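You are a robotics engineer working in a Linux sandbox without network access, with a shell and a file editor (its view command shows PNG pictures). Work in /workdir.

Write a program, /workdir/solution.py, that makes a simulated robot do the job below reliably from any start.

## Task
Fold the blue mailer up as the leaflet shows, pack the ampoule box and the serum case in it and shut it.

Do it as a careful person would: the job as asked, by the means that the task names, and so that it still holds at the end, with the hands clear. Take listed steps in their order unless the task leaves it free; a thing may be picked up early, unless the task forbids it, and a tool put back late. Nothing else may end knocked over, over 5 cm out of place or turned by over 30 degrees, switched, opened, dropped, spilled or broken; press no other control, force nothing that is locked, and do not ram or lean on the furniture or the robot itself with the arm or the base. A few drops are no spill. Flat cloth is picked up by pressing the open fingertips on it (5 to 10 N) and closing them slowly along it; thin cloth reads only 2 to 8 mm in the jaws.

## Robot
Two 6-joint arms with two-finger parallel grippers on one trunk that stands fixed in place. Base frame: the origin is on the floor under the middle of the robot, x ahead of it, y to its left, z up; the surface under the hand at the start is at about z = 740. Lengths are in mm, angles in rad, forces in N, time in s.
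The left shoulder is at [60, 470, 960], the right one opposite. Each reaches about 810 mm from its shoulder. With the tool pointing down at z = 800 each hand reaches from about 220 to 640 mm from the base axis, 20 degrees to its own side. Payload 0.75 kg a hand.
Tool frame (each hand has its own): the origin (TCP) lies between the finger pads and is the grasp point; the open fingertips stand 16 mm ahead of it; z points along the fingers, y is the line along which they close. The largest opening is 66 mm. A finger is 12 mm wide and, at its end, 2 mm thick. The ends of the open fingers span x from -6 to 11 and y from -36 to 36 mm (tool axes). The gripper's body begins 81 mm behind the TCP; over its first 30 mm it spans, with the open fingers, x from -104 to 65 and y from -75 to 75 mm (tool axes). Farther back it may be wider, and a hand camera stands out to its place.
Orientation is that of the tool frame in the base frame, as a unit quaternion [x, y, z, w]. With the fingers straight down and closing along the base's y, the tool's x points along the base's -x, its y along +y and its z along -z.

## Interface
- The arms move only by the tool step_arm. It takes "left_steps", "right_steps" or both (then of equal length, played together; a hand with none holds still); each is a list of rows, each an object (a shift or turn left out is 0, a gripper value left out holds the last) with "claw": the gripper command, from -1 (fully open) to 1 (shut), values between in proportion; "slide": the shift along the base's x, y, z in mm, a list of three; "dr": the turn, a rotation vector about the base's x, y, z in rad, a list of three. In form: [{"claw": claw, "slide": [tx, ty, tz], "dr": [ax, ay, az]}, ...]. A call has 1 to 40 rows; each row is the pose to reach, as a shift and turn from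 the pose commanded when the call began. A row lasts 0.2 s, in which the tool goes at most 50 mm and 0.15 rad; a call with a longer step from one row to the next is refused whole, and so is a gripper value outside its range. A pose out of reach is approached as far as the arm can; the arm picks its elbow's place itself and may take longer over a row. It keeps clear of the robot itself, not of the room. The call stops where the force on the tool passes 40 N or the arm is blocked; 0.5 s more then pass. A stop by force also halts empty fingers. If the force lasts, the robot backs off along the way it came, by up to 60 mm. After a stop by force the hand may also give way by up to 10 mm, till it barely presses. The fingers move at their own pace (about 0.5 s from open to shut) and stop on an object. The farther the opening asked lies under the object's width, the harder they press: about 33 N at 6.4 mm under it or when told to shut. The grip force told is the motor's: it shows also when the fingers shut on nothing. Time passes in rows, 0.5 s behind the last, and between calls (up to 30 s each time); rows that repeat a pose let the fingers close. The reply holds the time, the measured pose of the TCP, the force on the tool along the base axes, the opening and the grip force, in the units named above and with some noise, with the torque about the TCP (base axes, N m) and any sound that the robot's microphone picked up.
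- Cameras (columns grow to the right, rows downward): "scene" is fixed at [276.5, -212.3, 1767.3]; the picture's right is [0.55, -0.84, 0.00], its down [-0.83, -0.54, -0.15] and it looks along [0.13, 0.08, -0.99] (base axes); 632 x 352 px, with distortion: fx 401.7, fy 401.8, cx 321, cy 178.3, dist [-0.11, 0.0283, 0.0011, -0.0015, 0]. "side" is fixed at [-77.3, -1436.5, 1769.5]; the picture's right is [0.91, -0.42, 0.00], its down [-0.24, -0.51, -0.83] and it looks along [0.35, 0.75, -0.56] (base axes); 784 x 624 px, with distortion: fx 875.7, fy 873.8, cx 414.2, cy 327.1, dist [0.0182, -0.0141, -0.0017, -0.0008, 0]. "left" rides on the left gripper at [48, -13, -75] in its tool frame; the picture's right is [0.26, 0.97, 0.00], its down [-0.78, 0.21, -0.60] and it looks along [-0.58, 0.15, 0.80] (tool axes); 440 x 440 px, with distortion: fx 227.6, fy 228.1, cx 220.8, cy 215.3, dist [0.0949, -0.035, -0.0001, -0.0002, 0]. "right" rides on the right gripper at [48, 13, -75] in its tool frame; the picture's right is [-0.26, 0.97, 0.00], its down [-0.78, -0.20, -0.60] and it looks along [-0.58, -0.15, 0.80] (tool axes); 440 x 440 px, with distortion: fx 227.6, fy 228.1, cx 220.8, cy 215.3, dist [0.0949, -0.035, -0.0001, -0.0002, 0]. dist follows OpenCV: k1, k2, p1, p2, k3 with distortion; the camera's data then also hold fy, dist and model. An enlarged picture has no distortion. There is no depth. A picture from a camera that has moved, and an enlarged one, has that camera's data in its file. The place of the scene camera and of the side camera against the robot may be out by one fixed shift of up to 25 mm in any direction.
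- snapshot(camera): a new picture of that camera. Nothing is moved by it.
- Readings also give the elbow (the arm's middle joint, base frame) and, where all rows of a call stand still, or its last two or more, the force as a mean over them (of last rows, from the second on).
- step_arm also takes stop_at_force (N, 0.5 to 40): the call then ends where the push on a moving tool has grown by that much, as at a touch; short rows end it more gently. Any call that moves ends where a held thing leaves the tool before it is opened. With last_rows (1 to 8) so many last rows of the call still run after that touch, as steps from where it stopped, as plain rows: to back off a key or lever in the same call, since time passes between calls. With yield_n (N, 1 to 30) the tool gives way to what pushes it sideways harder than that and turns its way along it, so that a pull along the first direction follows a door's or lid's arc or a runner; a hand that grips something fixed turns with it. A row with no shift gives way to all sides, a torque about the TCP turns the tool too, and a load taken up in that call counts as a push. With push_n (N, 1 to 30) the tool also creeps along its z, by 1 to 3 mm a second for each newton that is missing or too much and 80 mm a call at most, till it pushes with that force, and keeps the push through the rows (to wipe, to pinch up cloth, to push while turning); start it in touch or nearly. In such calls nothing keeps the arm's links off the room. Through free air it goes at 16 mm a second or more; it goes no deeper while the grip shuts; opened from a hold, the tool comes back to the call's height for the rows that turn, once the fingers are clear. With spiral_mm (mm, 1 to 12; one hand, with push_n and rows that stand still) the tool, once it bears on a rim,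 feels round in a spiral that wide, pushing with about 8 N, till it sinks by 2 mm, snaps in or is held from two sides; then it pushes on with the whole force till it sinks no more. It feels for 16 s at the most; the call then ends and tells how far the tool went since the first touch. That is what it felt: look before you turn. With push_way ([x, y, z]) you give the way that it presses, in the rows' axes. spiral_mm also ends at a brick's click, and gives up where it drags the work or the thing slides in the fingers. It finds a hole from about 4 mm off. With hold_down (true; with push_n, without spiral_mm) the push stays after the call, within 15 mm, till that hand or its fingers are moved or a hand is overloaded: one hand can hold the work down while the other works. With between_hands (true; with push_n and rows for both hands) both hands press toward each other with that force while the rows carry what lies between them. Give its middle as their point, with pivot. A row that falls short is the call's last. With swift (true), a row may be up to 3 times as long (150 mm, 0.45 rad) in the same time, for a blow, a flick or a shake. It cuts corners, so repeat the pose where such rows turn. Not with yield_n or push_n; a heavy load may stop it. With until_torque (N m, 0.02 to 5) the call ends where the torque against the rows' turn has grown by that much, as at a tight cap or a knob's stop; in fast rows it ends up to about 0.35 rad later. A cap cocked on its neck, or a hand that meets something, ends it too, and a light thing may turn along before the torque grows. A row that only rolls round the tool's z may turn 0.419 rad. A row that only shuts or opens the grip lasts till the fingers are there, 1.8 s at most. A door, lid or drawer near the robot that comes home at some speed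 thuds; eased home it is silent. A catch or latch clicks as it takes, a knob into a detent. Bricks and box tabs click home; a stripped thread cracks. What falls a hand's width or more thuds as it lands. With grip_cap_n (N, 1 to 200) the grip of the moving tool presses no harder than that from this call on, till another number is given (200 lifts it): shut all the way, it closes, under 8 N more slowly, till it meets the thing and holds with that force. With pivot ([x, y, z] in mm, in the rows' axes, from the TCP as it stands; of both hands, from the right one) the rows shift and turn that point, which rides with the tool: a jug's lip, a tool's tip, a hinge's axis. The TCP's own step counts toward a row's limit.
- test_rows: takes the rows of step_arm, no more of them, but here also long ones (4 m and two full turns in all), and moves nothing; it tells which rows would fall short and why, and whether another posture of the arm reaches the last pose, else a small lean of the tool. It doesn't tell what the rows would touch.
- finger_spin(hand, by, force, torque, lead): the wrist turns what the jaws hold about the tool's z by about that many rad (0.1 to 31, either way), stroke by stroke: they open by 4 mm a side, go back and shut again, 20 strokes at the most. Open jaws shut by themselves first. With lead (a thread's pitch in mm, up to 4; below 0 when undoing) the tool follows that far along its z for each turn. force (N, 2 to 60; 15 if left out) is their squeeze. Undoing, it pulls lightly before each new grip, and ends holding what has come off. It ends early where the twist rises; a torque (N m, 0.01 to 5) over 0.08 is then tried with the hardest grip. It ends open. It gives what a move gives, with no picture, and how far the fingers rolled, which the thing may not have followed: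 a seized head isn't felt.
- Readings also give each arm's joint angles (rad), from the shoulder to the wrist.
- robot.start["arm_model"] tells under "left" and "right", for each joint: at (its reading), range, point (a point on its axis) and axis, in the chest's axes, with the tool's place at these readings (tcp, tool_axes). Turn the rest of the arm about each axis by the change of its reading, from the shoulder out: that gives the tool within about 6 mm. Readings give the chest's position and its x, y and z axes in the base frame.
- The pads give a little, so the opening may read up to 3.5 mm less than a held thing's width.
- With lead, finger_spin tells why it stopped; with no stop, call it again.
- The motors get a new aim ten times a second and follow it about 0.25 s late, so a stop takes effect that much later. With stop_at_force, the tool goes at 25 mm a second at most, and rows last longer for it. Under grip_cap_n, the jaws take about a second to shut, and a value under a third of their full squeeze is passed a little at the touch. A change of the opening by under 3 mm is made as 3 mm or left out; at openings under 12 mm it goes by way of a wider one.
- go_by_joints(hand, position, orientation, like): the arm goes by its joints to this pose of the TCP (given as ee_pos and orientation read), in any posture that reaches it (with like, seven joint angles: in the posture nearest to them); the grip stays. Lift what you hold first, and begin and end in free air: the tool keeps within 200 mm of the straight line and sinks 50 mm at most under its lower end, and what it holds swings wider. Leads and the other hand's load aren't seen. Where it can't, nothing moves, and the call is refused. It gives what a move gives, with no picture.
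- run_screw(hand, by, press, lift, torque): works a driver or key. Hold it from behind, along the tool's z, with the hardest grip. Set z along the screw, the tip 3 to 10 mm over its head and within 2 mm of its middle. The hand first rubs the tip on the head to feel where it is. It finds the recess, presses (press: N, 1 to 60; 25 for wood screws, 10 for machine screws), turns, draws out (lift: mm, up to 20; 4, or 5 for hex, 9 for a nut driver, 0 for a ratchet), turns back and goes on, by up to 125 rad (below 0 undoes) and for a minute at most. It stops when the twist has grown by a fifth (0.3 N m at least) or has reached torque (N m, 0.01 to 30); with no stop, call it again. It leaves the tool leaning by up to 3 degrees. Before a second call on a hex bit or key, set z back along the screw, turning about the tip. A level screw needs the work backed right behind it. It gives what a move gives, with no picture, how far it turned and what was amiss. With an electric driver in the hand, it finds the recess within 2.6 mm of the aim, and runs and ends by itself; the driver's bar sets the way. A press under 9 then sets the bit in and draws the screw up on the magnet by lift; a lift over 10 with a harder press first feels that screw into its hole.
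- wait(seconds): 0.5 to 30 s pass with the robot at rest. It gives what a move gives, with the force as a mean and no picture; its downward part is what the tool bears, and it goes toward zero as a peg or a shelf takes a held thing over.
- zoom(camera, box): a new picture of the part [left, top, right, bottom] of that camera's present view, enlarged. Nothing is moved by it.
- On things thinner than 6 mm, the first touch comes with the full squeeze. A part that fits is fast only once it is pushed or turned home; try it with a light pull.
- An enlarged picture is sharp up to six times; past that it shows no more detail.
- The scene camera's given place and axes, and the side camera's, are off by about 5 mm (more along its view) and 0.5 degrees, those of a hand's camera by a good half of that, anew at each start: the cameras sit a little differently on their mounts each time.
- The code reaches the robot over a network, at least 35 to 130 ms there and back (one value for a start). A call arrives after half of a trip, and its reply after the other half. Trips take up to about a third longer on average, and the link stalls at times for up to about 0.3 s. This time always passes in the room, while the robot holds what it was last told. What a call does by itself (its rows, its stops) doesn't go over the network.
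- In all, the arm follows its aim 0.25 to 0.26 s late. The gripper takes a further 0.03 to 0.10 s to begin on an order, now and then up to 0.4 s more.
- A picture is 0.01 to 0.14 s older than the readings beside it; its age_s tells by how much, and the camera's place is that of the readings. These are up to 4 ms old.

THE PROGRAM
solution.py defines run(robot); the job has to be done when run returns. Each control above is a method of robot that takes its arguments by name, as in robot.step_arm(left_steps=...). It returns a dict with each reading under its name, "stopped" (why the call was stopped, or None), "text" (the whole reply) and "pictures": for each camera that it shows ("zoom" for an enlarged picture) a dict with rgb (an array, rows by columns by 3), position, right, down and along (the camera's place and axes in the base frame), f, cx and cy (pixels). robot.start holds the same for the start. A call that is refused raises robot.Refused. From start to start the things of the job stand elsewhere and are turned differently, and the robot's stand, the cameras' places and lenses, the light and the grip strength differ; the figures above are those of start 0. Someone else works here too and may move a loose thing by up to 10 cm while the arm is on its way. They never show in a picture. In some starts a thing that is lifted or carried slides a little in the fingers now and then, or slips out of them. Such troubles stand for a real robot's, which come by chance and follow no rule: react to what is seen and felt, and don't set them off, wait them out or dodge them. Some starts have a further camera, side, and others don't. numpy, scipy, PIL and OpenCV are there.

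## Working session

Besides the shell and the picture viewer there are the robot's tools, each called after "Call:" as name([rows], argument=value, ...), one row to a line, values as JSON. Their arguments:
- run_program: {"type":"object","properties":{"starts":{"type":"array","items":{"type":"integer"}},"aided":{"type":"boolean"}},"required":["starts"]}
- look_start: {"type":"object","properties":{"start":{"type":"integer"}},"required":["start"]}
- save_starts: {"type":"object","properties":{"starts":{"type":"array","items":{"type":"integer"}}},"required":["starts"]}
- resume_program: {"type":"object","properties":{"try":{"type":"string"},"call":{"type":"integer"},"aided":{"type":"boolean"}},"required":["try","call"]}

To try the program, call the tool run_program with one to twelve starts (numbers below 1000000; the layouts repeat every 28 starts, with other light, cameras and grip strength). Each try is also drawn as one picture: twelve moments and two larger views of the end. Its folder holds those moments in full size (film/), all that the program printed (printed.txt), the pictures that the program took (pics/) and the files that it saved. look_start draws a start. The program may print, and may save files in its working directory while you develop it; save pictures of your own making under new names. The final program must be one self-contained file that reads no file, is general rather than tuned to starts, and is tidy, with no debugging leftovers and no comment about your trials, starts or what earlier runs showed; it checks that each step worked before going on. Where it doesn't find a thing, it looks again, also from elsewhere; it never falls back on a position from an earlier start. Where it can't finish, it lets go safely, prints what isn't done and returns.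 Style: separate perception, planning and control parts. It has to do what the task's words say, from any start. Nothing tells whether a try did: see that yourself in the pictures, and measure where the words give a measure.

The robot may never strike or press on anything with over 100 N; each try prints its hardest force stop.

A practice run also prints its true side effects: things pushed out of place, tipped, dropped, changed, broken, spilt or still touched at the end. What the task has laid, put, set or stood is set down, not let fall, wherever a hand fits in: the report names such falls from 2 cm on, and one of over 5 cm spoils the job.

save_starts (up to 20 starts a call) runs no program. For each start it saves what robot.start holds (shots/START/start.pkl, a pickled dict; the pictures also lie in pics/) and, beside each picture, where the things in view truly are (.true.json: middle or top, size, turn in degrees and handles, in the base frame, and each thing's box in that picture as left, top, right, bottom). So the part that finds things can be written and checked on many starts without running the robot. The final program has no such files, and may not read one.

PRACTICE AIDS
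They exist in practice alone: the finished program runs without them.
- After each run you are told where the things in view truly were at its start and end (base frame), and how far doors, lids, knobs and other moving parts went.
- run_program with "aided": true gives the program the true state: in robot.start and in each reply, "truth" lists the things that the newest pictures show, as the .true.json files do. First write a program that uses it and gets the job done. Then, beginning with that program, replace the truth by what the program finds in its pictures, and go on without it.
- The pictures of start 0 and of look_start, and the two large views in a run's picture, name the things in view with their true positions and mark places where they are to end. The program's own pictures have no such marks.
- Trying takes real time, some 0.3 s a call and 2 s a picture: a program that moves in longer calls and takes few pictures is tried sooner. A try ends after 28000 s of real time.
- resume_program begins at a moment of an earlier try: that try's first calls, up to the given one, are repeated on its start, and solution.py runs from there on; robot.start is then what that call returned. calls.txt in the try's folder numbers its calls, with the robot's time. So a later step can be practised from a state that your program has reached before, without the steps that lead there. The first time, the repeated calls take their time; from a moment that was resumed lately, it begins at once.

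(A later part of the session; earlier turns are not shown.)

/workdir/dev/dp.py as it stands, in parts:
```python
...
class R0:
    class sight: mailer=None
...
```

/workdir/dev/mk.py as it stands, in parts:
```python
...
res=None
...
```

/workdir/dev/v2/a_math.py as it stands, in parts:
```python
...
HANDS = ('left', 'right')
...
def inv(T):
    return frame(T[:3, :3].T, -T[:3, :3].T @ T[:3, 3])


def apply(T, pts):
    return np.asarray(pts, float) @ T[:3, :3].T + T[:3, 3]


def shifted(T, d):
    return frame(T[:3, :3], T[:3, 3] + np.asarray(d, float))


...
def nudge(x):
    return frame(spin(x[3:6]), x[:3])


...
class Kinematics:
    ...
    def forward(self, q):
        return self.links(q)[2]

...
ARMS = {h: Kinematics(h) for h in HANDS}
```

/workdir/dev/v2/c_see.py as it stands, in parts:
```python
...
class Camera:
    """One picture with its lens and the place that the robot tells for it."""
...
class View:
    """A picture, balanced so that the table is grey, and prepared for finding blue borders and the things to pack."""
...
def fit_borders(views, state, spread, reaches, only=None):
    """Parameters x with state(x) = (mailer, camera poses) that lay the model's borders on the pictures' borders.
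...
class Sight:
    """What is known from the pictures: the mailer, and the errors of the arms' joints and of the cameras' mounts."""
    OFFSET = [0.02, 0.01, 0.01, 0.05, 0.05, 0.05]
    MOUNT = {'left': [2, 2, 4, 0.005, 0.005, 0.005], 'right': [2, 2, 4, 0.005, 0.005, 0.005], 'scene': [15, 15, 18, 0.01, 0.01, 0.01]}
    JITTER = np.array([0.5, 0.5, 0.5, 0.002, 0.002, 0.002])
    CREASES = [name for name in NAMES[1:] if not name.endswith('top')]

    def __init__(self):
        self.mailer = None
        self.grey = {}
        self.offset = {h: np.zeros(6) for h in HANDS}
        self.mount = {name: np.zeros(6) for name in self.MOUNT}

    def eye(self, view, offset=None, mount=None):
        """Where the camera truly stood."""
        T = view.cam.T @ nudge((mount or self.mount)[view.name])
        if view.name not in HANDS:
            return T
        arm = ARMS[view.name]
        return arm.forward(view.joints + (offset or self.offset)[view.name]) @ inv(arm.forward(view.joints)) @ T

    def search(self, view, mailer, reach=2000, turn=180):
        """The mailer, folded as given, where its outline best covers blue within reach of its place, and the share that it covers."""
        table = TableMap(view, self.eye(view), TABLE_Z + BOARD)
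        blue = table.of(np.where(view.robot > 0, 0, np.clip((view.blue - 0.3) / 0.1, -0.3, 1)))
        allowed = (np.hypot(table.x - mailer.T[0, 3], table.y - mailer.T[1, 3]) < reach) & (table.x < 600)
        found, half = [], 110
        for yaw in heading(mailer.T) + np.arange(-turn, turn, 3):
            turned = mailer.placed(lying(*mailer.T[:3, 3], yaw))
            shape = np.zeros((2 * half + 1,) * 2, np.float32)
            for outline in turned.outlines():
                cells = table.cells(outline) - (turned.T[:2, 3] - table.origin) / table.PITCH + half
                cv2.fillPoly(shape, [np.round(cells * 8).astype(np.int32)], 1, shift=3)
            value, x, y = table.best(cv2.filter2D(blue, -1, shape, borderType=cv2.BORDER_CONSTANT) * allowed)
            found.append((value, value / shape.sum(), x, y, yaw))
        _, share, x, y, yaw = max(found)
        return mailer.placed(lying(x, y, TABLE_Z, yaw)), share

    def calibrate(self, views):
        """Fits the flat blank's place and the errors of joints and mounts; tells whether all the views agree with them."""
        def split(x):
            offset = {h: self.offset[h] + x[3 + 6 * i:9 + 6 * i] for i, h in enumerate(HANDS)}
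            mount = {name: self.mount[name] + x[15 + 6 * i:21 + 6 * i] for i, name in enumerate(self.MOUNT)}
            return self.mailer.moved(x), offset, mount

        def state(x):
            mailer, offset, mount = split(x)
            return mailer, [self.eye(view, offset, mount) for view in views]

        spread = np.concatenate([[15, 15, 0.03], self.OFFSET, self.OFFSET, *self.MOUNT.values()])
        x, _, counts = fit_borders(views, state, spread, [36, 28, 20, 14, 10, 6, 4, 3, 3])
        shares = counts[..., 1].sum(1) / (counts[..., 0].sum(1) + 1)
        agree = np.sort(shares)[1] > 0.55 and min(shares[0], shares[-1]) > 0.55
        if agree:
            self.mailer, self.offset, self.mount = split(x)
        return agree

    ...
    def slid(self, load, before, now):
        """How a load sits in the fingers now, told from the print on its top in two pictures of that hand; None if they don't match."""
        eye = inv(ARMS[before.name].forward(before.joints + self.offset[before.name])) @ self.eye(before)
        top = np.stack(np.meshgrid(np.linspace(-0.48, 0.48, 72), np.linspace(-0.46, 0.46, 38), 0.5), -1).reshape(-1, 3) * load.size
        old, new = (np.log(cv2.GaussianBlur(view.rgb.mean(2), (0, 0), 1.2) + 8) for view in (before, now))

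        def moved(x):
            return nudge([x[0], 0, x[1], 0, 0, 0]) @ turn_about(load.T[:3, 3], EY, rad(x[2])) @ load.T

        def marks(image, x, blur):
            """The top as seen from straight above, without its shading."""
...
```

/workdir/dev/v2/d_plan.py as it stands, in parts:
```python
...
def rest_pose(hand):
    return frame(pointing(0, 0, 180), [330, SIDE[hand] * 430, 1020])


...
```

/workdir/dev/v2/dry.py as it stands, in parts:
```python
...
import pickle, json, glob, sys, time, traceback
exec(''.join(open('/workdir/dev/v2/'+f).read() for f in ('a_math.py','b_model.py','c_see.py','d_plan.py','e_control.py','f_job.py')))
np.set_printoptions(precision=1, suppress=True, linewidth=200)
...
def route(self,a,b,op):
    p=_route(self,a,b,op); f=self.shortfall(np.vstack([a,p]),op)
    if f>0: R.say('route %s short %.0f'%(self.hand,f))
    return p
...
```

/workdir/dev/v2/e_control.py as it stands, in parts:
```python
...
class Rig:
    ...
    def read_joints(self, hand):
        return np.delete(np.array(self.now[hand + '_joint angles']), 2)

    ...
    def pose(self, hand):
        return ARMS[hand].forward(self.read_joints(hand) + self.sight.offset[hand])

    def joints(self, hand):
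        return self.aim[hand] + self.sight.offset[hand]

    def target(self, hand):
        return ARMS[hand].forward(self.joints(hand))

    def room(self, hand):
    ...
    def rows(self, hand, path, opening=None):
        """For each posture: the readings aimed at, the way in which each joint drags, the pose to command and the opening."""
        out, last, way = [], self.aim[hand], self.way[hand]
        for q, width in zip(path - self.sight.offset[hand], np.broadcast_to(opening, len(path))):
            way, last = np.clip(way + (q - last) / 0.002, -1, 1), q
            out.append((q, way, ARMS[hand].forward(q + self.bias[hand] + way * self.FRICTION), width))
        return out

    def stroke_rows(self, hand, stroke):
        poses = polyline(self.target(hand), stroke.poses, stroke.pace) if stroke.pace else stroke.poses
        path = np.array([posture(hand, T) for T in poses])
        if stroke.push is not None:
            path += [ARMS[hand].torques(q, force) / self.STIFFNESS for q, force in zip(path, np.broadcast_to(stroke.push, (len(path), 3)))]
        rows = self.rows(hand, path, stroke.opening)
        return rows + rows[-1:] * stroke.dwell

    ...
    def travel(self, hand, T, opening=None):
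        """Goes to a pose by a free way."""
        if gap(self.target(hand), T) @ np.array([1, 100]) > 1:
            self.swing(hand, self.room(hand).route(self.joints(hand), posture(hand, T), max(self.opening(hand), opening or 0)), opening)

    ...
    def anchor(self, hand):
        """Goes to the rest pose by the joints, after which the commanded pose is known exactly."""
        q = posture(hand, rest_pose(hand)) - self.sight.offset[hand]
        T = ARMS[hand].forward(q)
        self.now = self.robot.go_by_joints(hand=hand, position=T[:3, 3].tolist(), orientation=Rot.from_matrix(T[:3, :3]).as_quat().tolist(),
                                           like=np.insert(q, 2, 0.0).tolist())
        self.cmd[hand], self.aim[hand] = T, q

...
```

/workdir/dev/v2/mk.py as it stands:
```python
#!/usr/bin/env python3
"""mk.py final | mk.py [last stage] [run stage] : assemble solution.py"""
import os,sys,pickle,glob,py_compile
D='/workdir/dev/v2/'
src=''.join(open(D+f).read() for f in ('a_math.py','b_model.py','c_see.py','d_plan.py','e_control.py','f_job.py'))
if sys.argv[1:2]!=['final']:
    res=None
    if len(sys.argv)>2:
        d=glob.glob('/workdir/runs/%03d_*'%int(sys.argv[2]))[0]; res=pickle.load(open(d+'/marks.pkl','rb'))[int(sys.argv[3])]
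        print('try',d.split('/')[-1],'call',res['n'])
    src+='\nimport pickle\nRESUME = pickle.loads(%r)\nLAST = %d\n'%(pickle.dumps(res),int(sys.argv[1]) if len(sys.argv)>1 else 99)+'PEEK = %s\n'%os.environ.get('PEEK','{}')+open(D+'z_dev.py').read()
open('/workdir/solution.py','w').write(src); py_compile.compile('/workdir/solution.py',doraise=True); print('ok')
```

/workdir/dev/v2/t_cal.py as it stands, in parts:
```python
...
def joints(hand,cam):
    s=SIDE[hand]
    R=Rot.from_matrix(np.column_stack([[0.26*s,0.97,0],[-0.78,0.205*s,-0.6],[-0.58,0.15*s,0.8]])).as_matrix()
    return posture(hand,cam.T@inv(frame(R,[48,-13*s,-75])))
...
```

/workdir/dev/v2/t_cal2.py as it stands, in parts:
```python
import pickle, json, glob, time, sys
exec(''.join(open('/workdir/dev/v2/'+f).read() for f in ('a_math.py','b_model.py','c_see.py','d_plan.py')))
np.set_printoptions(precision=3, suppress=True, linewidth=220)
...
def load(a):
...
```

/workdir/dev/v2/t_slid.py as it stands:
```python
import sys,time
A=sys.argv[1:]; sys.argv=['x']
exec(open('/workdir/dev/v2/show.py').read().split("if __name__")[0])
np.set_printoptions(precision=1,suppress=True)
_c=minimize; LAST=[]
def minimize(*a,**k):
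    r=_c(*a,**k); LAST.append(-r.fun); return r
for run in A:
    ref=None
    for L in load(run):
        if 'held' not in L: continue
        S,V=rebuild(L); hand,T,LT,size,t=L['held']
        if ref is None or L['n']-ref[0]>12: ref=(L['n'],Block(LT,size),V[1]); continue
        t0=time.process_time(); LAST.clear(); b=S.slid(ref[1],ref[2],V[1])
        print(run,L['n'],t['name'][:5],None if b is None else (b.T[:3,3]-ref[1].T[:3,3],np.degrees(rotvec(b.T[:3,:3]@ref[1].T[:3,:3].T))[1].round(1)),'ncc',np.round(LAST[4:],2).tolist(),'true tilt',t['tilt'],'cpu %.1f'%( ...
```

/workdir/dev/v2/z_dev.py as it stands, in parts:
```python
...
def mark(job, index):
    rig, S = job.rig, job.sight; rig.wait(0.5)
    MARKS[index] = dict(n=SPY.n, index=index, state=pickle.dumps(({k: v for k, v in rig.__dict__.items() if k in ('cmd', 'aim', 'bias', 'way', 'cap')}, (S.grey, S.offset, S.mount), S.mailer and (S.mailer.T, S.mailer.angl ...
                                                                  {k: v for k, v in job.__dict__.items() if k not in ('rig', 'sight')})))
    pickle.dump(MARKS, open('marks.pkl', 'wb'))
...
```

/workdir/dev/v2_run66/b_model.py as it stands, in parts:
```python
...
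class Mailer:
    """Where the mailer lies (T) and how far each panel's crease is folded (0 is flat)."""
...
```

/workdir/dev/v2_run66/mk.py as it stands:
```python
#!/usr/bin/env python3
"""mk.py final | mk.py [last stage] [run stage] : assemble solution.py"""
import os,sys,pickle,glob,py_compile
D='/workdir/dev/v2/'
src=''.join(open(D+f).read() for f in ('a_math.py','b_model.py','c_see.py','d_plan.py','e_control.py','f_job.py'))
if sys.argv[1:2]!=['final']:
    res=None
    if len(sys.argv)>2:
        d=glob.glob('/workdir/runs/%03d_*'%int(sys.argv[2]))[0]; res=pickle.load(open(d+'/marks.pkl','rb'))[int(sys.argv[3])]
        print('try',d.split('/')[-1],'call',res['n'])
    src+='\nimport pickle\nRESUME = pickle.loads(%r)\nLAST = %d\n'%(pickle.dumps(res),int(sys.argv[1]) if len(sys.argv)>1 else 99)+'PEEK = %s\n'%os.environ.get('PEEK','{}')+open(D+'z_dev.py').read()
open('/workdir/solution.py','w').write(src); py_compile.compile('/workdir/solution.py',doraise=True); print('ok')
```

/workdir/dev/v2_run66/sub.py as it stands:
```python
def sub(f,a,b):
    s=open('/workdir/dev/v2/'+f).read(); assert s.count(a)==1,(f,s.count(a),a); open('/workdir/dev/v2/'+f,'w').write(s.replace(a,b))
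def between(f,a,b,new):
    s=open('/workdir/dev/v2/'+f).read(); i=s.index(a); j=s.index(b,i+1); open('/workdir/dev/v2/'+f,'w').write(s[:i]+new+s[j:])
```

```bash
cd /workdir; python3 - <<'E'
import pickle,json,glob,numpy as np
np.set_printoptions(precision=1,suppress=True,linewidth=200)
for s in range(14):
    st=pickle.load(open(f'shots/{s}/start.pkl','rb')); T={}
    for f in glob.glob(f'shots/{s}/pics/*.true.json'):
        d=json.load(open(f))
        for t in (d if isinstance(d,list) else d.get('things',d)): T[t['name']]=t
    t=T['blue mailer']
    print(s,t['centre'],t.get('size'),t['yaw'],st['chest position'],st['chest axes'][0],[st['arm_model'][h]['joints'][0]['point'] if 'joints' in st['arm_model'][h] else None for h in ('left','right')])
print(st['arm_model']['left'])
E
```

```text
0 [371.0, -151.0, 741.0] [186.0, 118.0, 3.0] -114.0 [0.1, -0.2, 960.0] [1.0, 0.0, 0.0] [None, None]
1 [380.0, -159.0, 741.0] [186.0, 118.0, 3.0] -94.0 [0.0, -0.0, 960.0] [1.0, 0.0, 0.0] [None, None]
2 [336.0, -222.0, 741.0] [186.0, 118.0, 3.0] -57.0 [0.1, -0.1, 959.9] [1.0, 0.0, 0.0] [None, None]
3 [347.0, -172.0, 741.0] [186.0, 118.0, 3.0] -93.0 [0.0, 0.1, 959.9] [1.0, 0.0, 0.0] [None, None]
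4 [302.0, -129.0, 741.0] [186.0, 118.0, 3.0] -106.0 [-0.0, -0.1, 960.1] [1.0, 0.0, 0.0] [None, None]
5 [320.0, -214.0, 741.0] [186.0, 118.0, 3.0] -108.0 [-0.1, -0.1, 960.1] [1.0, 0.0, 0.0] [None, None]
6 [376.0, -97.0, 741.0] [186.0, 118.0, 3.0] -110.0 [0.1, -0.1, 959.8] [1.0, 0.0, 0.0] [None, None]
7 [385.0, -115.0, 741.0] [186.0, 118.0, 3.0] -121.0 [0.1, 0.1, 960.0] [1.0, 0.0, 0.0] [None, None]
8 [329.0, -122.0, 741.0] [186.0, 118.0, 3.0] -62.0 [0.0, -0.0, 959.9] [1.0, 0.0, 0.0] [None, None]
9 [317.0, -41.0, 741.0] [186.0, 118.0, 3.0] -78.0 [-0.1, -0.1, 959.9] [1.0, 0.0, 0.0] [None, None]
10 [352.0, -152.0, 741.0] [186.0, 118.0, 3.0] -123.0 [0.1, 0.0, 960.1] [1.0, 0.0, 0.0] [None, None]
11 [295.0, -108.0, 741.0] [186.0, 118.0, 3.0] -109.0 [-0.1, -0.1, 959.9] [1.0, 0.0, 0.0] [None, None]
12 [369.0, -140.0, 741.0] [186.0, 118.0, 3.0] -109.0 [0.0, 0.1, 960.0] [1.0, 0.0, 0.0] [None, None]
13 [320.0, -132.0, 741.0] [186.0, 118.0, 3.0] -72.0 [-0.1, 0.1, 959.9] [1.0, 0.0, 0.0] [None, None]
{'at': [1.1219, 0.6641, 0.0, 0.95871, 0.0014, 1.53554, 1.1198], 'range': [[-3.05433, 3.05433], [-1.81514, 1.22173], [0.0, 0.0], [0.03491, 3.10669], [-3.05433, 3.05433], [-1.8326, 2.19911], [-3.05433, 3.05433]], 'point': [[60.0, 470.0, -48.0], [60.0, 470.0, 0.0], [60.0, 470.0, 0.0], [160.6, 261.2, 199.6], [247.3, 81.2, 189.1], [290.6, -8.7, 183.9], [289.7, -7.2, 79.2]], 'axis': [[0.0, 0.0, -1.0], [0.9009, 0.434, 0.0], [0.0, 0.0, 0.0], [0.9009, 0.434, 0.0], [-0.4334, 0.8997, 0.052], [0.9009, 0.4341, -0.0013], [0.0085, -0.0145, 0.9999]], 'slides': [False, False, False, False, False, False, False], 'tcp': [289.0, -5.8, -15.8], 'tool_axes': [[-1.0, 0.0011, 0.0077], [0.0012, 0.9999, 0.0145], [-0.0077, 0.0145, -0.9999]]}
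```

```bash
cd /workdir/dev/v2; cat > /tmp/e.py <<'E'
from sub import *
sub('c_see.py',"""        agree = np.sort(shares)[1] > 0.55 and min(shares[0], shares[-1]) > 0.55
""","""        agree = min(shares[0], shares[-1], *(np.median(shares[[view.name == hand for view in views]]) for hand in HANDS)) > 0.6
""")
sub('z_dev.py',"if k not in ('rig', 'sight')}","if k not in ('rig', 'sight', 'gripped')}")
E
PYTHONPATH=. python3 /tmp/e.py
cat > t_cal4.py <<'E'
exec(open('/workdir/dev/v2/t_cal2.py').read().split("def cal(")[0])
MID=np.array([.9,.6,1.4,0,1.1,0])
def eye(S,v,offset,mount,ex):
    if v.name not in HANDS: return S.eye(v,offset,mount)
    e=ex[v.name]; o=dict(offset); o[v.name]=o[v.name]+e[:6]*(v.joints-MID)
    return shifted(S.eye(v,o,mount),e[6:])
def cal(S,views,sp):
    n=9
    def split(x):
        return S.mailer.moved(x), {h: x[3 + 6 * i:9 + 6 * i] for i, h in enumerate(HANDS)}, {name: x[15 + 6 * i:21 + 6 * i] for i, name in enumerate(S.MOUNT)}, {h: x[33+n*i:33+n+n*i] for i,h in enumerate(HANDS)}
    def state(x):
        m,*r=split(x); return m,[eye(S,v,*r) for v in views]
    spread=np.concatenate([[15,15,.03],S.OFFSET,S.OFFSET,*S.MOUNT.values(),sp,sp])
    return split(fit_borders(views,state,spread,[36, 28, 20, 14, 10, 6, 4, 3, 3])[0])[1:]
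def view(t,grey):
    name,png,T,K,dist,j=t; c=Camera.__new__(Camera); c.rgb=cv2.imdecode(png,1); c.T,c.K,c.dist=T,K,dist; c.size=np.array(c.rgb.shape[1::-1]); return View(name,c,grey[name],j)
e=1e-6
for a in sys.argv[1:]:
    S,views=load(a); run,st=a.split(':'); L=[l for l in pickle.load(open('/workdir/runs/%03d_start%s/looks.pkl'%(int(run),st),'rb')) if 'fit' in l and len(l['views'])>1][::2]
    L=[(l,[view(t,S.grey) for t in l['views'][:2]]) for l in L]
    for kind,sp in (('none',[e]*9),('gain',[.01]*6+[e]*3),('base',[e]*6+[3]*3),('both',[.008]*6+[3]*3)):
        r=cal(S,views,sp); res={h:[] for h in HANDS}
        for l,(vs,vh) in L:
            m=Mailer(*l['fit']); es,eh=eye(S,vs,*r),eye(S,vh,*r)
            y,_,c=fit_borders([vs,vh],lambda x:(m.moved(x),[es,eh@nudge(x[3:])]),[8,8,.05,4,4,4,.015,.015,.015],[8,5,3,3])
            if c[...,1].sum()/c[...,0].sum()<0.7: continue
            T=ARMS[vh.name].forward(vh.joints); d=eh@nudge(y[3:])@inv(eh); res[vh.name].append(apply(d,T[:3,3])-T[:3,3])
        print(a,kind,*['%s n%d rms %.2f mean %s'%(h[0],len(v),np.sqrt((np.array(v)**2).sum(1).mean()),np.round(np.mean(v,0),1)) for h,v in res.items() if v],flush=True)
E
ls -d /workdir/runs/06[3-6]*; (python3 t_cal4.py 66:2 66:9 66:7 66:5 66:1 > /workdir/tmp/o1 2>&1 &) ; PEEK="{'plans':{'plan_shut':[2,3,4,5,6,7]},'every':10,'parts':['lid','tuck','wing','front'],'until':2600}" ./mk.py 2
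```

```text
/workdir/runs/063_start1
/workdir/runs/064_start1
/workdir/runs/065_start0
/workdir/runs/065_start2
/workdir/runs/065_start3
/workdir/runs/065_start4
/workdir/runs/066_start0
/workdir/runs/066_start2
/workdir/runs/066_start5
/workdir/runs/066_start6
/workdir/runs/066_start7
/workdir/runs/066_start9
ok
```

Call:
run_program(starts=[12,40], aided=true)

```text
start 12: the program ran to its end; ended at 331 s after 180 calls; force stops 0; side effects: none; picture: runs/068_start12/film.png
truly, at the start (base frame, mm): blue mailer middle [369.0, -140.0, 741.0], turned -109.0 degrees; ampoule box middle [396.0, 194.0, 749.0], turned -37.0 degrees; blue mailer inside top [373.0, -141.0, 743.0], turned -109.0 degrees; serum case middle [448.0, -485.0, 749.0], turned 6.0 degrees; blue mailer left front ear middle [325.0, -1.0, 741.0], turned to -0.0 degrees (shut 90.0, open 0.0); blue mailer left wall top middle [422.0, 9.0, 741.0], turned to 0.0 degrees (shut 90.0, open 0.0); blue mailer left outer wall middle [410.0, -23.0, 741.0], turned to -0.0 degrees (shut 90.0, open 0.0); blue mailer left inner wall middle [433.0, 40.0, 741.0], turned to 0.0 degrees (shut 90.0, open 0.0); blue mailer right wall top middle [316.0, -289.0, 741.0], turned to 0.0 degrees (shut 90.0, open 0.0); blue mailer right inner wall middle [305.0, -320.0, 741.0], turned to 0.0 degrees (shut 90.0, open 0.0); blue mailer right outer wall middle [328.0, -257.0, 741.0], turned to -0.0 degrees (shut 90.0, open 0.0); blue mailer right back ear middle [414.0, -279.0, 741.0], turned to 0.0 degrees (shut 90.0, open 0.0); blue mailer front wall middle [285.0, -110.0, 741.0], turned to 0.0 degrees (shut 90.0, open 0.0); blue mailer right front ear middle [247.0, -220.0, 741.0], turned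 to -0.0 degrees (shut 90.0, open 0.0); blue mailer left back ear middle [491.0, -60.0, 741.0], turned to 0.0 degrees (shut 90.0, open 0.0); blue mailer right lid wing middle [502.0, -298.0, 741.0], turned to 0.0 degrees (shut 90.0, open 0.0)
truly, at the end (base frame, mm): blue mailer middle [318.0, -78.0, 741.0], turned -92.0 degrees; ampoule box middle [550.0, 239.0, 749.0], turned -134.0 degrees; blue mailer inside top [322.0, -78.0, 743.0], turned -92.0 degrees; serum case middle [448.0, -485.0, 749.0], turned 6.0 degrees; scrap tray middle [360.0, 410.0, 755.0], turned -90.0 degrees; element middle [310.0, 555.0, 762.0], turned -90.0 degrees; blue mailer right inner wall middle [310.0, -267.0, 752.0], turned to 6.7 degrees (shut 90.0, open 0.0); clogged element middle [460.0, 560.0, 762.0], turned -90.0 degrees; blue mailer right wall top middle [312.0, -236.0, 742.0], turned to 11.3 degrees (shut 90.0, open 0.0); blue mailer right outer wall middle [313.0, -202.0, 742.0], turned to 0.2 degrees (shut 90.0, open 0.0); blue mailer right back ear middle [401.0, -198.0, 742.0], turned to 0.1 degrees (shut 90.0, open 0.0); blue mailer right front ear middle [225.0, -190.0, 742.0], turned to 0.0 degrees (shut 90.0, open 0.0); blue mailer right lid wing middle [492.0, -190.0, 742.0], turned to 0.1 degrees (shut 90.0, open 0.0); blue mailer left inner wall middle [327.0, 112.0, 751.0], turned to 5.1 degrees (shut 90.0, open 0.0); blue mailer left wall top middle [325.0, 80.0, 742.0], turned to 10.4 degrees (shut 90.0, open 0.0)
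truly, parts that move: blue mailer left front ear turns from 90 (shut) to 0 (open) degrees: -0 at the start, -0 to -0 on the way, 0 at the end; blue mailer left wall top turns from 90 (shut) to 0 (open) degrees: 0 at the start, 0 to 31.5 on the way, 10.4 at the end; blue mailer left outer wall turns from 90 (shut) to 0 (open) degrees: -0 at the start, -0.1 to 3.5 on the way, 0.3 at the end; blue mailer left inner wall turns from 90 (shut) to 0 (open) degrees: 0 at the start, 0 to 19.7 on the way, 5.1 at the end; blue mailer right wall top turns from 90 (shut) to 0 (open) degrees: 0 at the start, 0 to 31.9 on the way, 11.3 at the end; blue mailer right inner wall turns from 90 (shut) to 0 (open) degrees: 0 at the start, 0 to 22 on the way, 6.7 at the end; blue mailer right outer wall turns from 90 (shut) to 0 (open) degrees: -0 at the start, -0.1 to 5.2 on the way, 0.2 at the end; blue mailer right back ear turns from 90 (shut) to 0 (open) degrees: 0 at the start, 0 to 0.1 on the way, 0.1 at the end
 175 look r v2 sh 0.94 0.82~0.7 at 326 -75 -93 err 7.2 4.4 -0.6 RO=0/0 RI=19/18
The mailer is folded, packed and shut.
 175 WITHDRAW it did not come out right
end call 180 t 331 cpu 24

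start 40: the program ran to its end; ended at 303 s after 165 calls; force stops 0; side effects: none; picture: runs/068_start40/film.png
truly, at the start (base frame, mm): blue mailer middle [369.0, -140.0, 741.0], turned -109.0 degrees; ampoule box middle [396.0, 194.0, 749.0], turned -37.0 degrees; blue mailer inside top [373.0, -141.0, 743.0], turned -109.0 degrees; serum case middle [448.0, -485.0, 749.0], turned 6.0 degrees; blue mailer left front ear middle [325.0, -1.0, 741.0], turned to -0.0 degrees (shut 90.0, open 0.0); blue mailer left outer wall middle [410.0, -23.0, 741.0], turned to -0.0 degrees (shut 90.0, open 0.0); blue mailer left wall top middle [422.0, 9.0, 741.0], turned to 0.0 degrees (shut 90.0, open 0.0); blue mailer right back ear middle [414.0, -279.0, 741.0], turned to 0.0 degrees (shut 90.0, open 0.0); blue mailer front wall middle [285.0, -110.0, 741.0], turned to 0.0 degrees (shut 90.0, open 0.0); blue mailer left inner wall middle [433.0, 40.0, 741.0], turned to 0.0 degrees (shut 90.0, open 0.0); blue mailer right lid wing middle [502.0, -298.0, 741.0], turned to 0.0 degrees (shut 90.0, open 0.0); blue mailer right inner wall middle [305.0, -320.0, 741.0], turned to 0.0 degrees (shut 90.0, open 0.0); blue mailer right wall top middle [316.0, -289.0, 741.0], turned to 0.0 degrees (shut 90.0, open 0.0); blue mailer right outer wall middle [328.0, -257.0, 741.0], turned to -0.0 degrees (shut 90.0, open 0.0); blue mailer back wall middle [454.0, -170.0, 741.0], turned to -0.0 degrees (shut 90.0, open 0.0); blue mailer lid middle [536.0, -199.0, 741.0], turned to -0.0 degrees (shut 90.0, open 0.0)
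truly, at the end (base frame, mm): blue mailer middle [318.0, -74.0, 741.0], turned -92.0 degrees; ampoule box middle [549.0, 242.0, 749.0], turned -135.0 degrees; blue mailer inside top [322.0, -74.0, 743.0], turned -92.0 degrees; serum case middle [448.0, -485.0, 749.0], turned 6.0 degrees; scrap tray middle [360.0, 410.0, 755.0], turned -90.0 degrees; element middle [310.0, 555.0, 762.0], turned -90.0 degrees; blue mailer right inner wall middle [312.0, -264.0, 752.0], turned to 5.5 degrees (shut 90.0, open 0.0); clogged element middle [460.0, 560.0, 762.0], turned -90.0 degrees; blue mailer right wall top middle [313.0, -232.0, 742.0], turned to 12.2 degrees (shut 90.0, open 0.0); blue mailer right outer wall middle [314.0, -198.0, 742.0], turned to 0.1 degrees (shut 90.0, open 0.0); blue mailer right back ear middle [402.0, -193.0, 742.0], turned to 0.1 degrees (shut 90.0, open 0.0); blue mailer right front ear middle [226.0, -188.0, 742.0], turned to 0.1 degrees (shut 90.0, open 0.0); blue mailer right lid wing middle [493.0, -184.0, 742.0], turned to 0.0 degrees (shut 90.0, open 0.0); blue mailer left inner wall middle [324.0, 115.0, 752.0], turned to 8.1 degrees (shut 90.0, open 0.0); blue mailer left wall top middle [323.0, 83.0, 742.0], turned to 8.9 degrees (shut 90.0, open 0.0)
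truly, parts that move: blue mailer left front ear turns from 90 (shut) to 0 (open) degrees: -0 at the start, -0 to -0 on the way, 0 at the end; blue mailer left outer wall turns from 90 (shut) to 0 (open) degrees: -0 at the start, -0.1 to 5.7 on the way, 0.2 at the end; blue mailer left wall top turns from 90 (shut) to 0 (open) degrees: 0 at the start, 0 to 27.4 on the way, 8.9 at the end; blue mailer right back ear turns from 90 (shut) to 0 (open) degrees: 0 at the start, 0 to 0.1 on the way, 0.1 at the end; blue mailer front wall turns from 90 (shut) to 0 (open) degrees: 0 at the start, 0 to 0.2 on the way, 0.2 at the end; blue mailer left inner wall turns from 90 (shut) to 0 (open) degrees: 0 at the start, 0 to 24.7 on the way, 8.1 at the end; blue mailer right lid wing turns from 90 (shut) to 0 (open) degrees: 0 at the start, 0 to 0 on the way, 0 at the end; blue mailer right inner wall turns from 90 (shut) to 0 (open) degrees: 0 at the start, 0 to 19.6 on the way, 5.5 at the end
 160 look r v2 sh 0.95 0.88~0.7 at 324 -74 -91 err 6.3 2.4 0.6 RO=-0/0 RI=18/18
The mailer is folded, packed and shut.
 160 WITHDRAW it did not come out right
end call 165 t 303 cpu 21
```

```bash
cat /workdir/tmp/o1
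```

```text
66:2 none l n9 rms 3.70 mean [2.3 2.5 0.1] r n24 rms 2.42 mean [0.9 0.4 1.2]
66:2 gain l n9 rms 2.87 mean [ 1.7  1.8 -0.1] r n24 rms 2.07 mean [1.  0.6 0.4]
66:2 base l n9 rms 2.77 mean [ 0.8  2.2 -0.4] r n24 rms 2.12 mean [0.8 0.6 0.9]
66:2 both l n9 rms 2.17 mean [ 0.6  1.6 -0.4] r n24 rms 1.94 mean [0.8 0.8 0.3]
66:9 none l n7 rms 1.85 mean [-0.   0.6  0.5] r n21 rms 1.33 mean [0.6 0.1 0.8]
66:9 gain l n7 rms 1.72 mean [0.2 0.5 0.6] r n21 rms 1.15 mean [0.6 0.2 0.5]
66:9 base l n7 rms 1.85 mean [0.1 0.5 0.7] r n21 rms 1.14 mean [0.4 0.  0.6]
66:9 both l n7 rms 1.79 mean [0.1 0.8 0.5] r n21 rms 1.01 mean [ 0.3 -0.2  0.4]
66:7 none l n6 rms 1.46 mean [0.6 0.7 0.7] r n30 rms 1.59 mean [0.5 0.7 0.4]
66:7 gain l n6 rms 1.12 mean [0.5 0.4 0.3] r n30 rms 1.36 mean [0.5 0.4 0. ]
66:7 base l n6 rms 1.35 mean [0.1 0.7 0.6] r n30 rms 1.35 mean [ 0.3  0.6 -0. ]
66:7 both l n6 rms 1.04 mean [0.4 0.5 0.2] r n30 rms 1.19 mean [ 0.3  0.1 -0. ]
/workdir/dev/v2/t_cal4.py:26: RuntimeWarning: invalid value encountered in scalar divide
  if c[...,1].sum()/c[...,0].sum()<0.7: continue
66:5 none l n7 rms 2.39 mean [0.2 1.9 0.4] r n24 rms 1.71 mean [-0.1  0.8  0.9]
66:5 gain l n7 rms 1.77 mean [0.6 0.8 0.2] r n24 rms 1.63 mean [-0.1  0.5  0.9]
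66:5 base l n7 rms 2.72 mean [0.6 2.3 0.1] r n21 rms 2.14 mean [-0.2  1.1  1.2]
66:5 both l n7 rms 2.09 mean [ 0.5  1.4 -0.4] r n24 rms 1.47 mean [-0.3 -0.   0.8]
Traceback (most recent call last):
  File "/workdir/dev/v2/t_cal4.py", line 19, in <module>
    S,views=load(a); run,st=a.split(':'); L=[l for l in pickle.load(open('/workdir/runs/%03d_start%s/looks.pkl'%(int(run),st),'rb')) if 'fit' in l and len(l['views'])>1][::2]
            ~~~~^^^
  File "<string>", line 12, in load
IndexError: list index out of range
```

```bash
cd /workdir/dev/v2; cat > /tmp/e.py <<'E'
from sub import *
sub('c_see.py','''    """What is known from the pictures: the mailer, and the errors of the arms' joints and of the cameras' mounts."""
    OFFSET = [0.02, 0.01, 0.01, 0.05, 0.05, 0.05]
''','''    """What is known from the pictures: the mailer, and the errors of the arms and of the cameras' mounts.

    An arm's errors are an offset and a gain for each joint's reading, and a shift of its shoulder."""
    ERRORS = [0.03, 0.01, 0.01, 0.05, 0.05, 0.05] + [0.008] * 6 + [3.0] * 3
    MIDDLE = np.array([0.9, 0.6, 1.4, 0.0, 1.1, 0.0])
''')
sub('c_see.py',"self.offset = {h: np.zeros(6) for h in HANDS}","self.errors = {h: np.zeros(15) for h in HANDS}")
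between('c_see.py',"    def eye(self, view,","    def search(",'''    def joints(self, hand, readings, errors=None):
        offset, gain, _ = np.split((errors or self.errors)[hand], [6, 12])
        return readings + offset + gain * (readings - self.MIDDLE)

    def readings(self, hand, joints):
        offset, gain, _ = np.split(self.errors[hand], [6, 12])
        return (joints - offset + gain * self.MIDDLE) / (1 + gain)

    def tool(self, hand, readings, errors=None):
        """Where the tool truly is."""
        return shifted(ARMS[hand].forward(self.joints(hand, readings, errors)), (errors or self.errors)[hand][12:])

    def eye(self, view, errors=None, mount=None):
        """Where the camera truly stood."""
        T = view.cam.T @ nudge((mount or self.mount)[view.name])
        if view.name not in HANDS:
            return T
        return self.tool(view.name, view.joints, errors) @ inv(ARMS[view.name].forward(view.joints)) @ T

''')
sub('c_see.py',"the errors of joints and mounts;","the errors of arms and mounts;")
sub('c_see.py','''            offset = {h: self.offset[h] + x[3 + 6 * i:9 + 6 * i] for i, h in enumerate(HANDS)}
            mount = {name: self.mount[name] + x[15 + 6 * i:21 + 6 * i] for i, name in enumerate(self.MOUNT)}
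            return self.mailer.moved(x), offset, mount
''','''            return self.mailer.moved(x), dict(zip(HANDS, x[3:33].reshape(2, 15))), dict(zip(self.MOUNT, x[33:].reshape(3, 6)))
''')
sub('c_see.py','''            mailer, offset, mount = split(x)
            return mailer, [self.eye(view, offset, mount) for view in views]''','''            mailer, errors, mount = split(x)
            return mailer, [self.eye(view, errors, mount) for view in views]''')
sub('c_see.py',"self.OFFSET, self.OFFSET,","self.ERRORS, self.ERRORS,")
sub('c_see.py',"self.mailer, self.offset, self.mount = split(x)","self.mailer, self.errors, self.mount = split(x)")
sub('c_see.py',"inv(ARMS[before.name].forward(before.joints + self.offset[before.name]))","inv(self.tool(before.name, before.joints))")
f='e_control.py'
sub(f,"        return ARMS[hand].forward(self.read_joints(hand) + self.sight.offset[hand])","        return self.sight.tool(hand, self.read_joints(hand))")
sub(f,"        return self.aim[hand] + self.sight.offset[hand]","        return self.sight.joints(hand, self.aim[hand])")
sub(f,"        return ARMS[hand].forward(self.joints(hand))\n","""        return self.sight.tool(hand, self.aim[hand])

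    def posture(self, hand, T):
        return posture(hand, shifted(T, -self.sight.errors[hand][12:]))
""")
sub(f,"zip(path - self.sight.offset[hand],","zip(self.sight.readings(hand, path),")
sub(f,"np.array([posture(hand, T) for T in poses])","np.array([self.posture(hand, T) for T in poses])")
sub(f,"route(self.joints(hand), posture(hand, T),","route(self.joints(hand), self.posture(hand, T),")
sub(f,"                posture(hand, T)\n","                self.posture(hand, T)\n")
sub(f,"q = posture(hand, rest_pose(hand)) - self.sight.offset[hand]","q = self.sight.readings(hand, self.posture(hand, rest_pose(hand)))")
E
PYTHONPATH=. python3 /tmp/e.py; sed -i 's/\.offset\b/.errors/g' z_dev.py show.py t_follow.py t_slid.py dry.py t_cal.py; grep -n "offset" *.py | grep -v "^t_cal[234]" | cut -c1-170; cat dry.py | head -60
```

```text
b_model.py:60:        offset, turn = self.starts - eye[:2], cross2(rays[:, None], self.spans) + 1e-12
b_model.py:61:        t, s = cross2(offset, self.spans) / turn, cross2(offset, rays[:, None]) / turn
c_see.py:245:    An arm's errors are an offset and a gain for each joint's reading, and a shift of its shoulder."""
c_see.py:259:        offset, gain, _ = np.split((errors or self.errors)[hand], [6, 12])
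c_see.py:260:        return readings + offset + gain * (readings - self.MIDDLE)
c_see.py:263:        offset, gain, _ = np.split(self.errors[hand], [6, 12])
c_see.py:264:        return (joints - offset + gain * self.MIDDLE) / (1 + gain)
"""kinematic dry run of the real program: reach, routes, clearances"""
import pickle, json, glob, sys, time, traceback
exec(''.join(open('/workdir/dev/v2/'+f).read() for f in ('a_math.py','b_model.py','c_see.py','d_plan.py','e_control.py','f_job.py')))
np.set_printoptions(precision=1, suppress=True, linewidth=200)
Rig.SAG=Rig.SAG*0; Rig.FRICTION=Rig.FRICTION*0; Rig.STIFFNESS=Rig.STIFFNESS*1e4
def where(): return '/'.join(f.name for f in traceback.extract_stack() if f.filename=='<string>' and f.name not in ('run','<lambda>','play','swing','perform','fold','act','work','approach'))
class Fake:
    Refused=KeyError
    def __init__(s,n):
        s.start=pickle.load(open(f'/workdir/shots/{n}/start.pkl','rb')); s.now=dict(s.start,text='heard: click'); s.calls=s.rows=s.pics=0; s.T={}; s.said=set()
        s.truth={}
        for f in glob.glob(f'/workdir/shots/{n}/pics/*.true.json'):
            d=json.load(open(f))
            for t in (d if isinstance(d,list) else d.get('things',d)): s.truth[t['name']]=t
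    def put(s,h,T):
        s.T[h]=T; q=posture(h,T); s.now=dict(s.now); s.now[h+'_ee_pos']=T[:3,3]; s.now[h+'_orientation']=Rot.from_matrix(T[:3,:3]).as_quat(); s.now[h+'_joint angles']=np.insert(q,2,0); return q
    def go_by_joints(s,hand,position,orientation,like): s.put(hand,frame(Rot.from_quat(orientation).as_matrix(),position)); return s.now
    def wait(s,seconds): return s.now
    def snapshot(s,camera): return s.start
    def step_arm(s,left_steps=None,right_steps=None,**k):
        s.calls+=1; S={h:v for h,v in (('left',left_steps),('right',right_steps)) if v}; T0=dict(s.T); n=len(next(iter(S.values()))); assert 0<n<=40; s.rows+=n
        w=dict(q4=9,limit=9,reach=999,hands=999,low=999,stand=999,jump=0)
        for i in range(n):
            for h,v in S.items():
                T=frame(spin(v[i]['dr'])@T0[h][:3,:3],T0[h][:3,3]+v[i]['slide']); d=gap(T,s.T[h]); assert d[0]<50 and d[1]<.15
                q0=np.delete(s.now[h+'_joint angles'],2); q=s.put(h,T)
                if 'claw' in v[i]:
                    op=33*(1-v[i]['claw']); s.now[h+'_opening']=op if not('pick' in where() and op<48) else 50
                w['jump']=min(w['jump'],-np.abs(q-q0).max()); w['q4']=min(w['q4'],q[4]); w['limit']=min(w['limit'],ARMS[h].margin(q)); w['reach']=min(w['reach'],606-np.linalg.norm(ARMS[h].links(q)[1]-ARMS[h].shoulder))
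                P=hull(T,s.now[h+'_opening']); w['low']=min(w['low'],apply(T,PALM)[:,2].min()-740); w['stand']=min(w['stand'],np.maximum(P[:,0]-185,P[:,2]-835).min())
            if i%3==0 or i==n-1: w['hands']=min(w['hands'],cKDTree(hull(s.T['left'],s.now['left_opening'])).query(hull(s.T['right'],s.now['right_opening']),distance_upper_bound=60)[0].min())
        bad=['%s %.2f'%(k,w[k]) for k,lim in dict(q4=.25,limit=.1,reach=10,hands=30,low=12,stand=12,jump=-.3).items() if w[k]<lim]
        if bad: s.say('%s %s'%(list(S),bad))
        return s.now
    def say(s,t):
        m='   %s: %s'%(where(),t)
        if m not in s.said and (not BRIEF or 'make_room' in m or 'pack' in m or '!' in m): print(m); s.said.add(m)
_route=Room.route
def route(self,a,b,op):
    p=_route(self,a,b,op); f=self.shortfall(np.vstack([a,p]),op)
    if f>0: R.say('route %s short %.0f'%(self.hand,f))
    return p
Room.route=route
def survey(self):
    for h in HANDS: self.rig.anchor(h)
    t=R.truth['blue mailer']; self.sight.mailer=Mailer(lying(*t['centre'][:2],740,t['yaw']))
    for h in HANDS: survey_postures(h,self.sight.mailer)
    self.blocks={n:Block(lying(*R.truth[n]['centre'],R.truth[n]['yaw']),GOODS[n]) for n in GOODS}
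def look(self,hand,parts=()):
    self.sight.mailer.angles={k:np.float64(v) for k,v in self.sight.mailer.angles.items()}; b=self.bench(hand); V=list(self.rig.room(hand).vantages(self.sight.mailer.middle([b.name(p) for p in parts] or ['base']))); R.pics+=2
    if len(V)<3: R.say('%s only %d vantages %s'%('!' if not V else '',len(V),parts))
    for T in V[:1]: self.rig.travel(hand,T,OPEN)
def find(self,name):
    for h,T in list(lookouts(HANDS if name=='ampoule box' else HANDS[::-1]))[:1]: self.rig.travel(h,T,OPEN)
    self.last=name; return self.blocks[name]
_sd=Job.set_down
Rig.view=lambda s,n:None; Sight.slid=lambda s,*a:None
def set_down(self,hand,place,height,*a):
    _sd(self,hand,place,height,*a); self.blocks[self.last]=Block(shifted(place,UP*9),GOODS[self.last]); R.say('carried '+self.last) if height<90 and BRIEF else 0
_work=Job.work
```

```bash
cd /workdir/dev/v2; sed -i 's/T=ARMS\[v.name\].forward(v.joints+S.errors\[v.name\])/T=S.tool(v.name,v.joints)/' t_cal.py; python3 t_cal.py 67:12 | head -8 & python3 dry.py 1 | tail -15; wait; PEEK="{'plans':{'plan_shut':[2,3,4,5,6,7]},'every':10,'parts':['lid','tuck','wing','front'],'until':2600}" ./mk.py 12
```

```text
67:12 share 0.93 [ 367.53 -121.01] -109.35077176903208 {'scene': array([159., 165., 171.]), 'left': array([153., 157., 158.]), 'right': array([172., 176., 177.])}
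  shares [0.97 0.77 0.89 0.94 0.97 0.8  0.93 0.79 0.81 0.89 0.88 0.9  0.92 0.82 0.87 0.92 0.92 0.97] [751. 262. 331. 343. 296. 346. 338. 189. 254. 299. 359. 226. 316. 297. 340. 247. 251. 751.]
   True {'left': array([-0.03,  0.  , -0.01,  0.07,  0.02, -0.07,  0.  ,  0.01,  0.01,  0.  ,  0.  ,  0.  ,  0.48,  5.8 ,  1.97]), 'right': array([-0.01,  0.  , -0.01,  0.06, -0.02, -0.04,  0.  ,  0.  ,  0.  ,  0.  ,  0.  ,  0.  , -0.97, -4.74,  1.1 ])} [12.55 -0.1  -6.96 -0.    0.   -0.01]
l [ 1.28  1.    0.85 -0.73  1.18 -1.61] tip shift [-0.5 -0.  -0.3] rot [ 0.06 -0.2  -0.01] share 0.78
l [ 0.88  0.65  1.33 -0.16  1.06 -1.41] tip shift [-0.  -0.5  0.1] rot [ 0.03 -0.13 -0.1 ] share 0.89
l [ 1.16  0.46  1.8  -0.94  0.81 -0.54] tip shift [-0.3  0.   0.4] rot [0.04 0.03 0.05] share 0.94
l [0.96 0.55 1.49 0.17 1.04 0.36] tip shift [0.  0.1 0. ] rot [ 0.05 -0.02  0.02] share 0.98
l [0.73 0.68 1.44 0.81 1.04 0.55] tip shift [-0.1 -0.1  0. ] rot [-0.   -0.04 -0.  ] share 0.81
   fold_front: ['right'] ['hands 26.11']
   fold_front: ['right'] ['hands 27.78']
   fold_front: ['right'] ['stand 10.34']
   fold_front: ['right'] ['hands 29.64']
   fold_front: ['right'] ['hands 29.84']
   fold_side/raise_side: ['right'] ['hands 17.68']
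   fold_side/raise_side: ['right'] ['hands 20.65']
   fold_side/roll_side/hold/cinch: ['left'] ['hands 26.46']
   fold_side/roll_side/hold/cinch: ['left'] ['hands 27.50']
   fold_side/roll_side/hold/cinch: ['left'] ['hands 29.37']
   pack_ampoules/pack/set_down/travel: route left short 9
   pack_ampoules/release/travel: route left short 2
   pack_serum/pack/set_down/travel: route right short 10
The mailer is folded, packed and shut.
  calls 388 rows 4285 pics 98 cpu 10
ok
```

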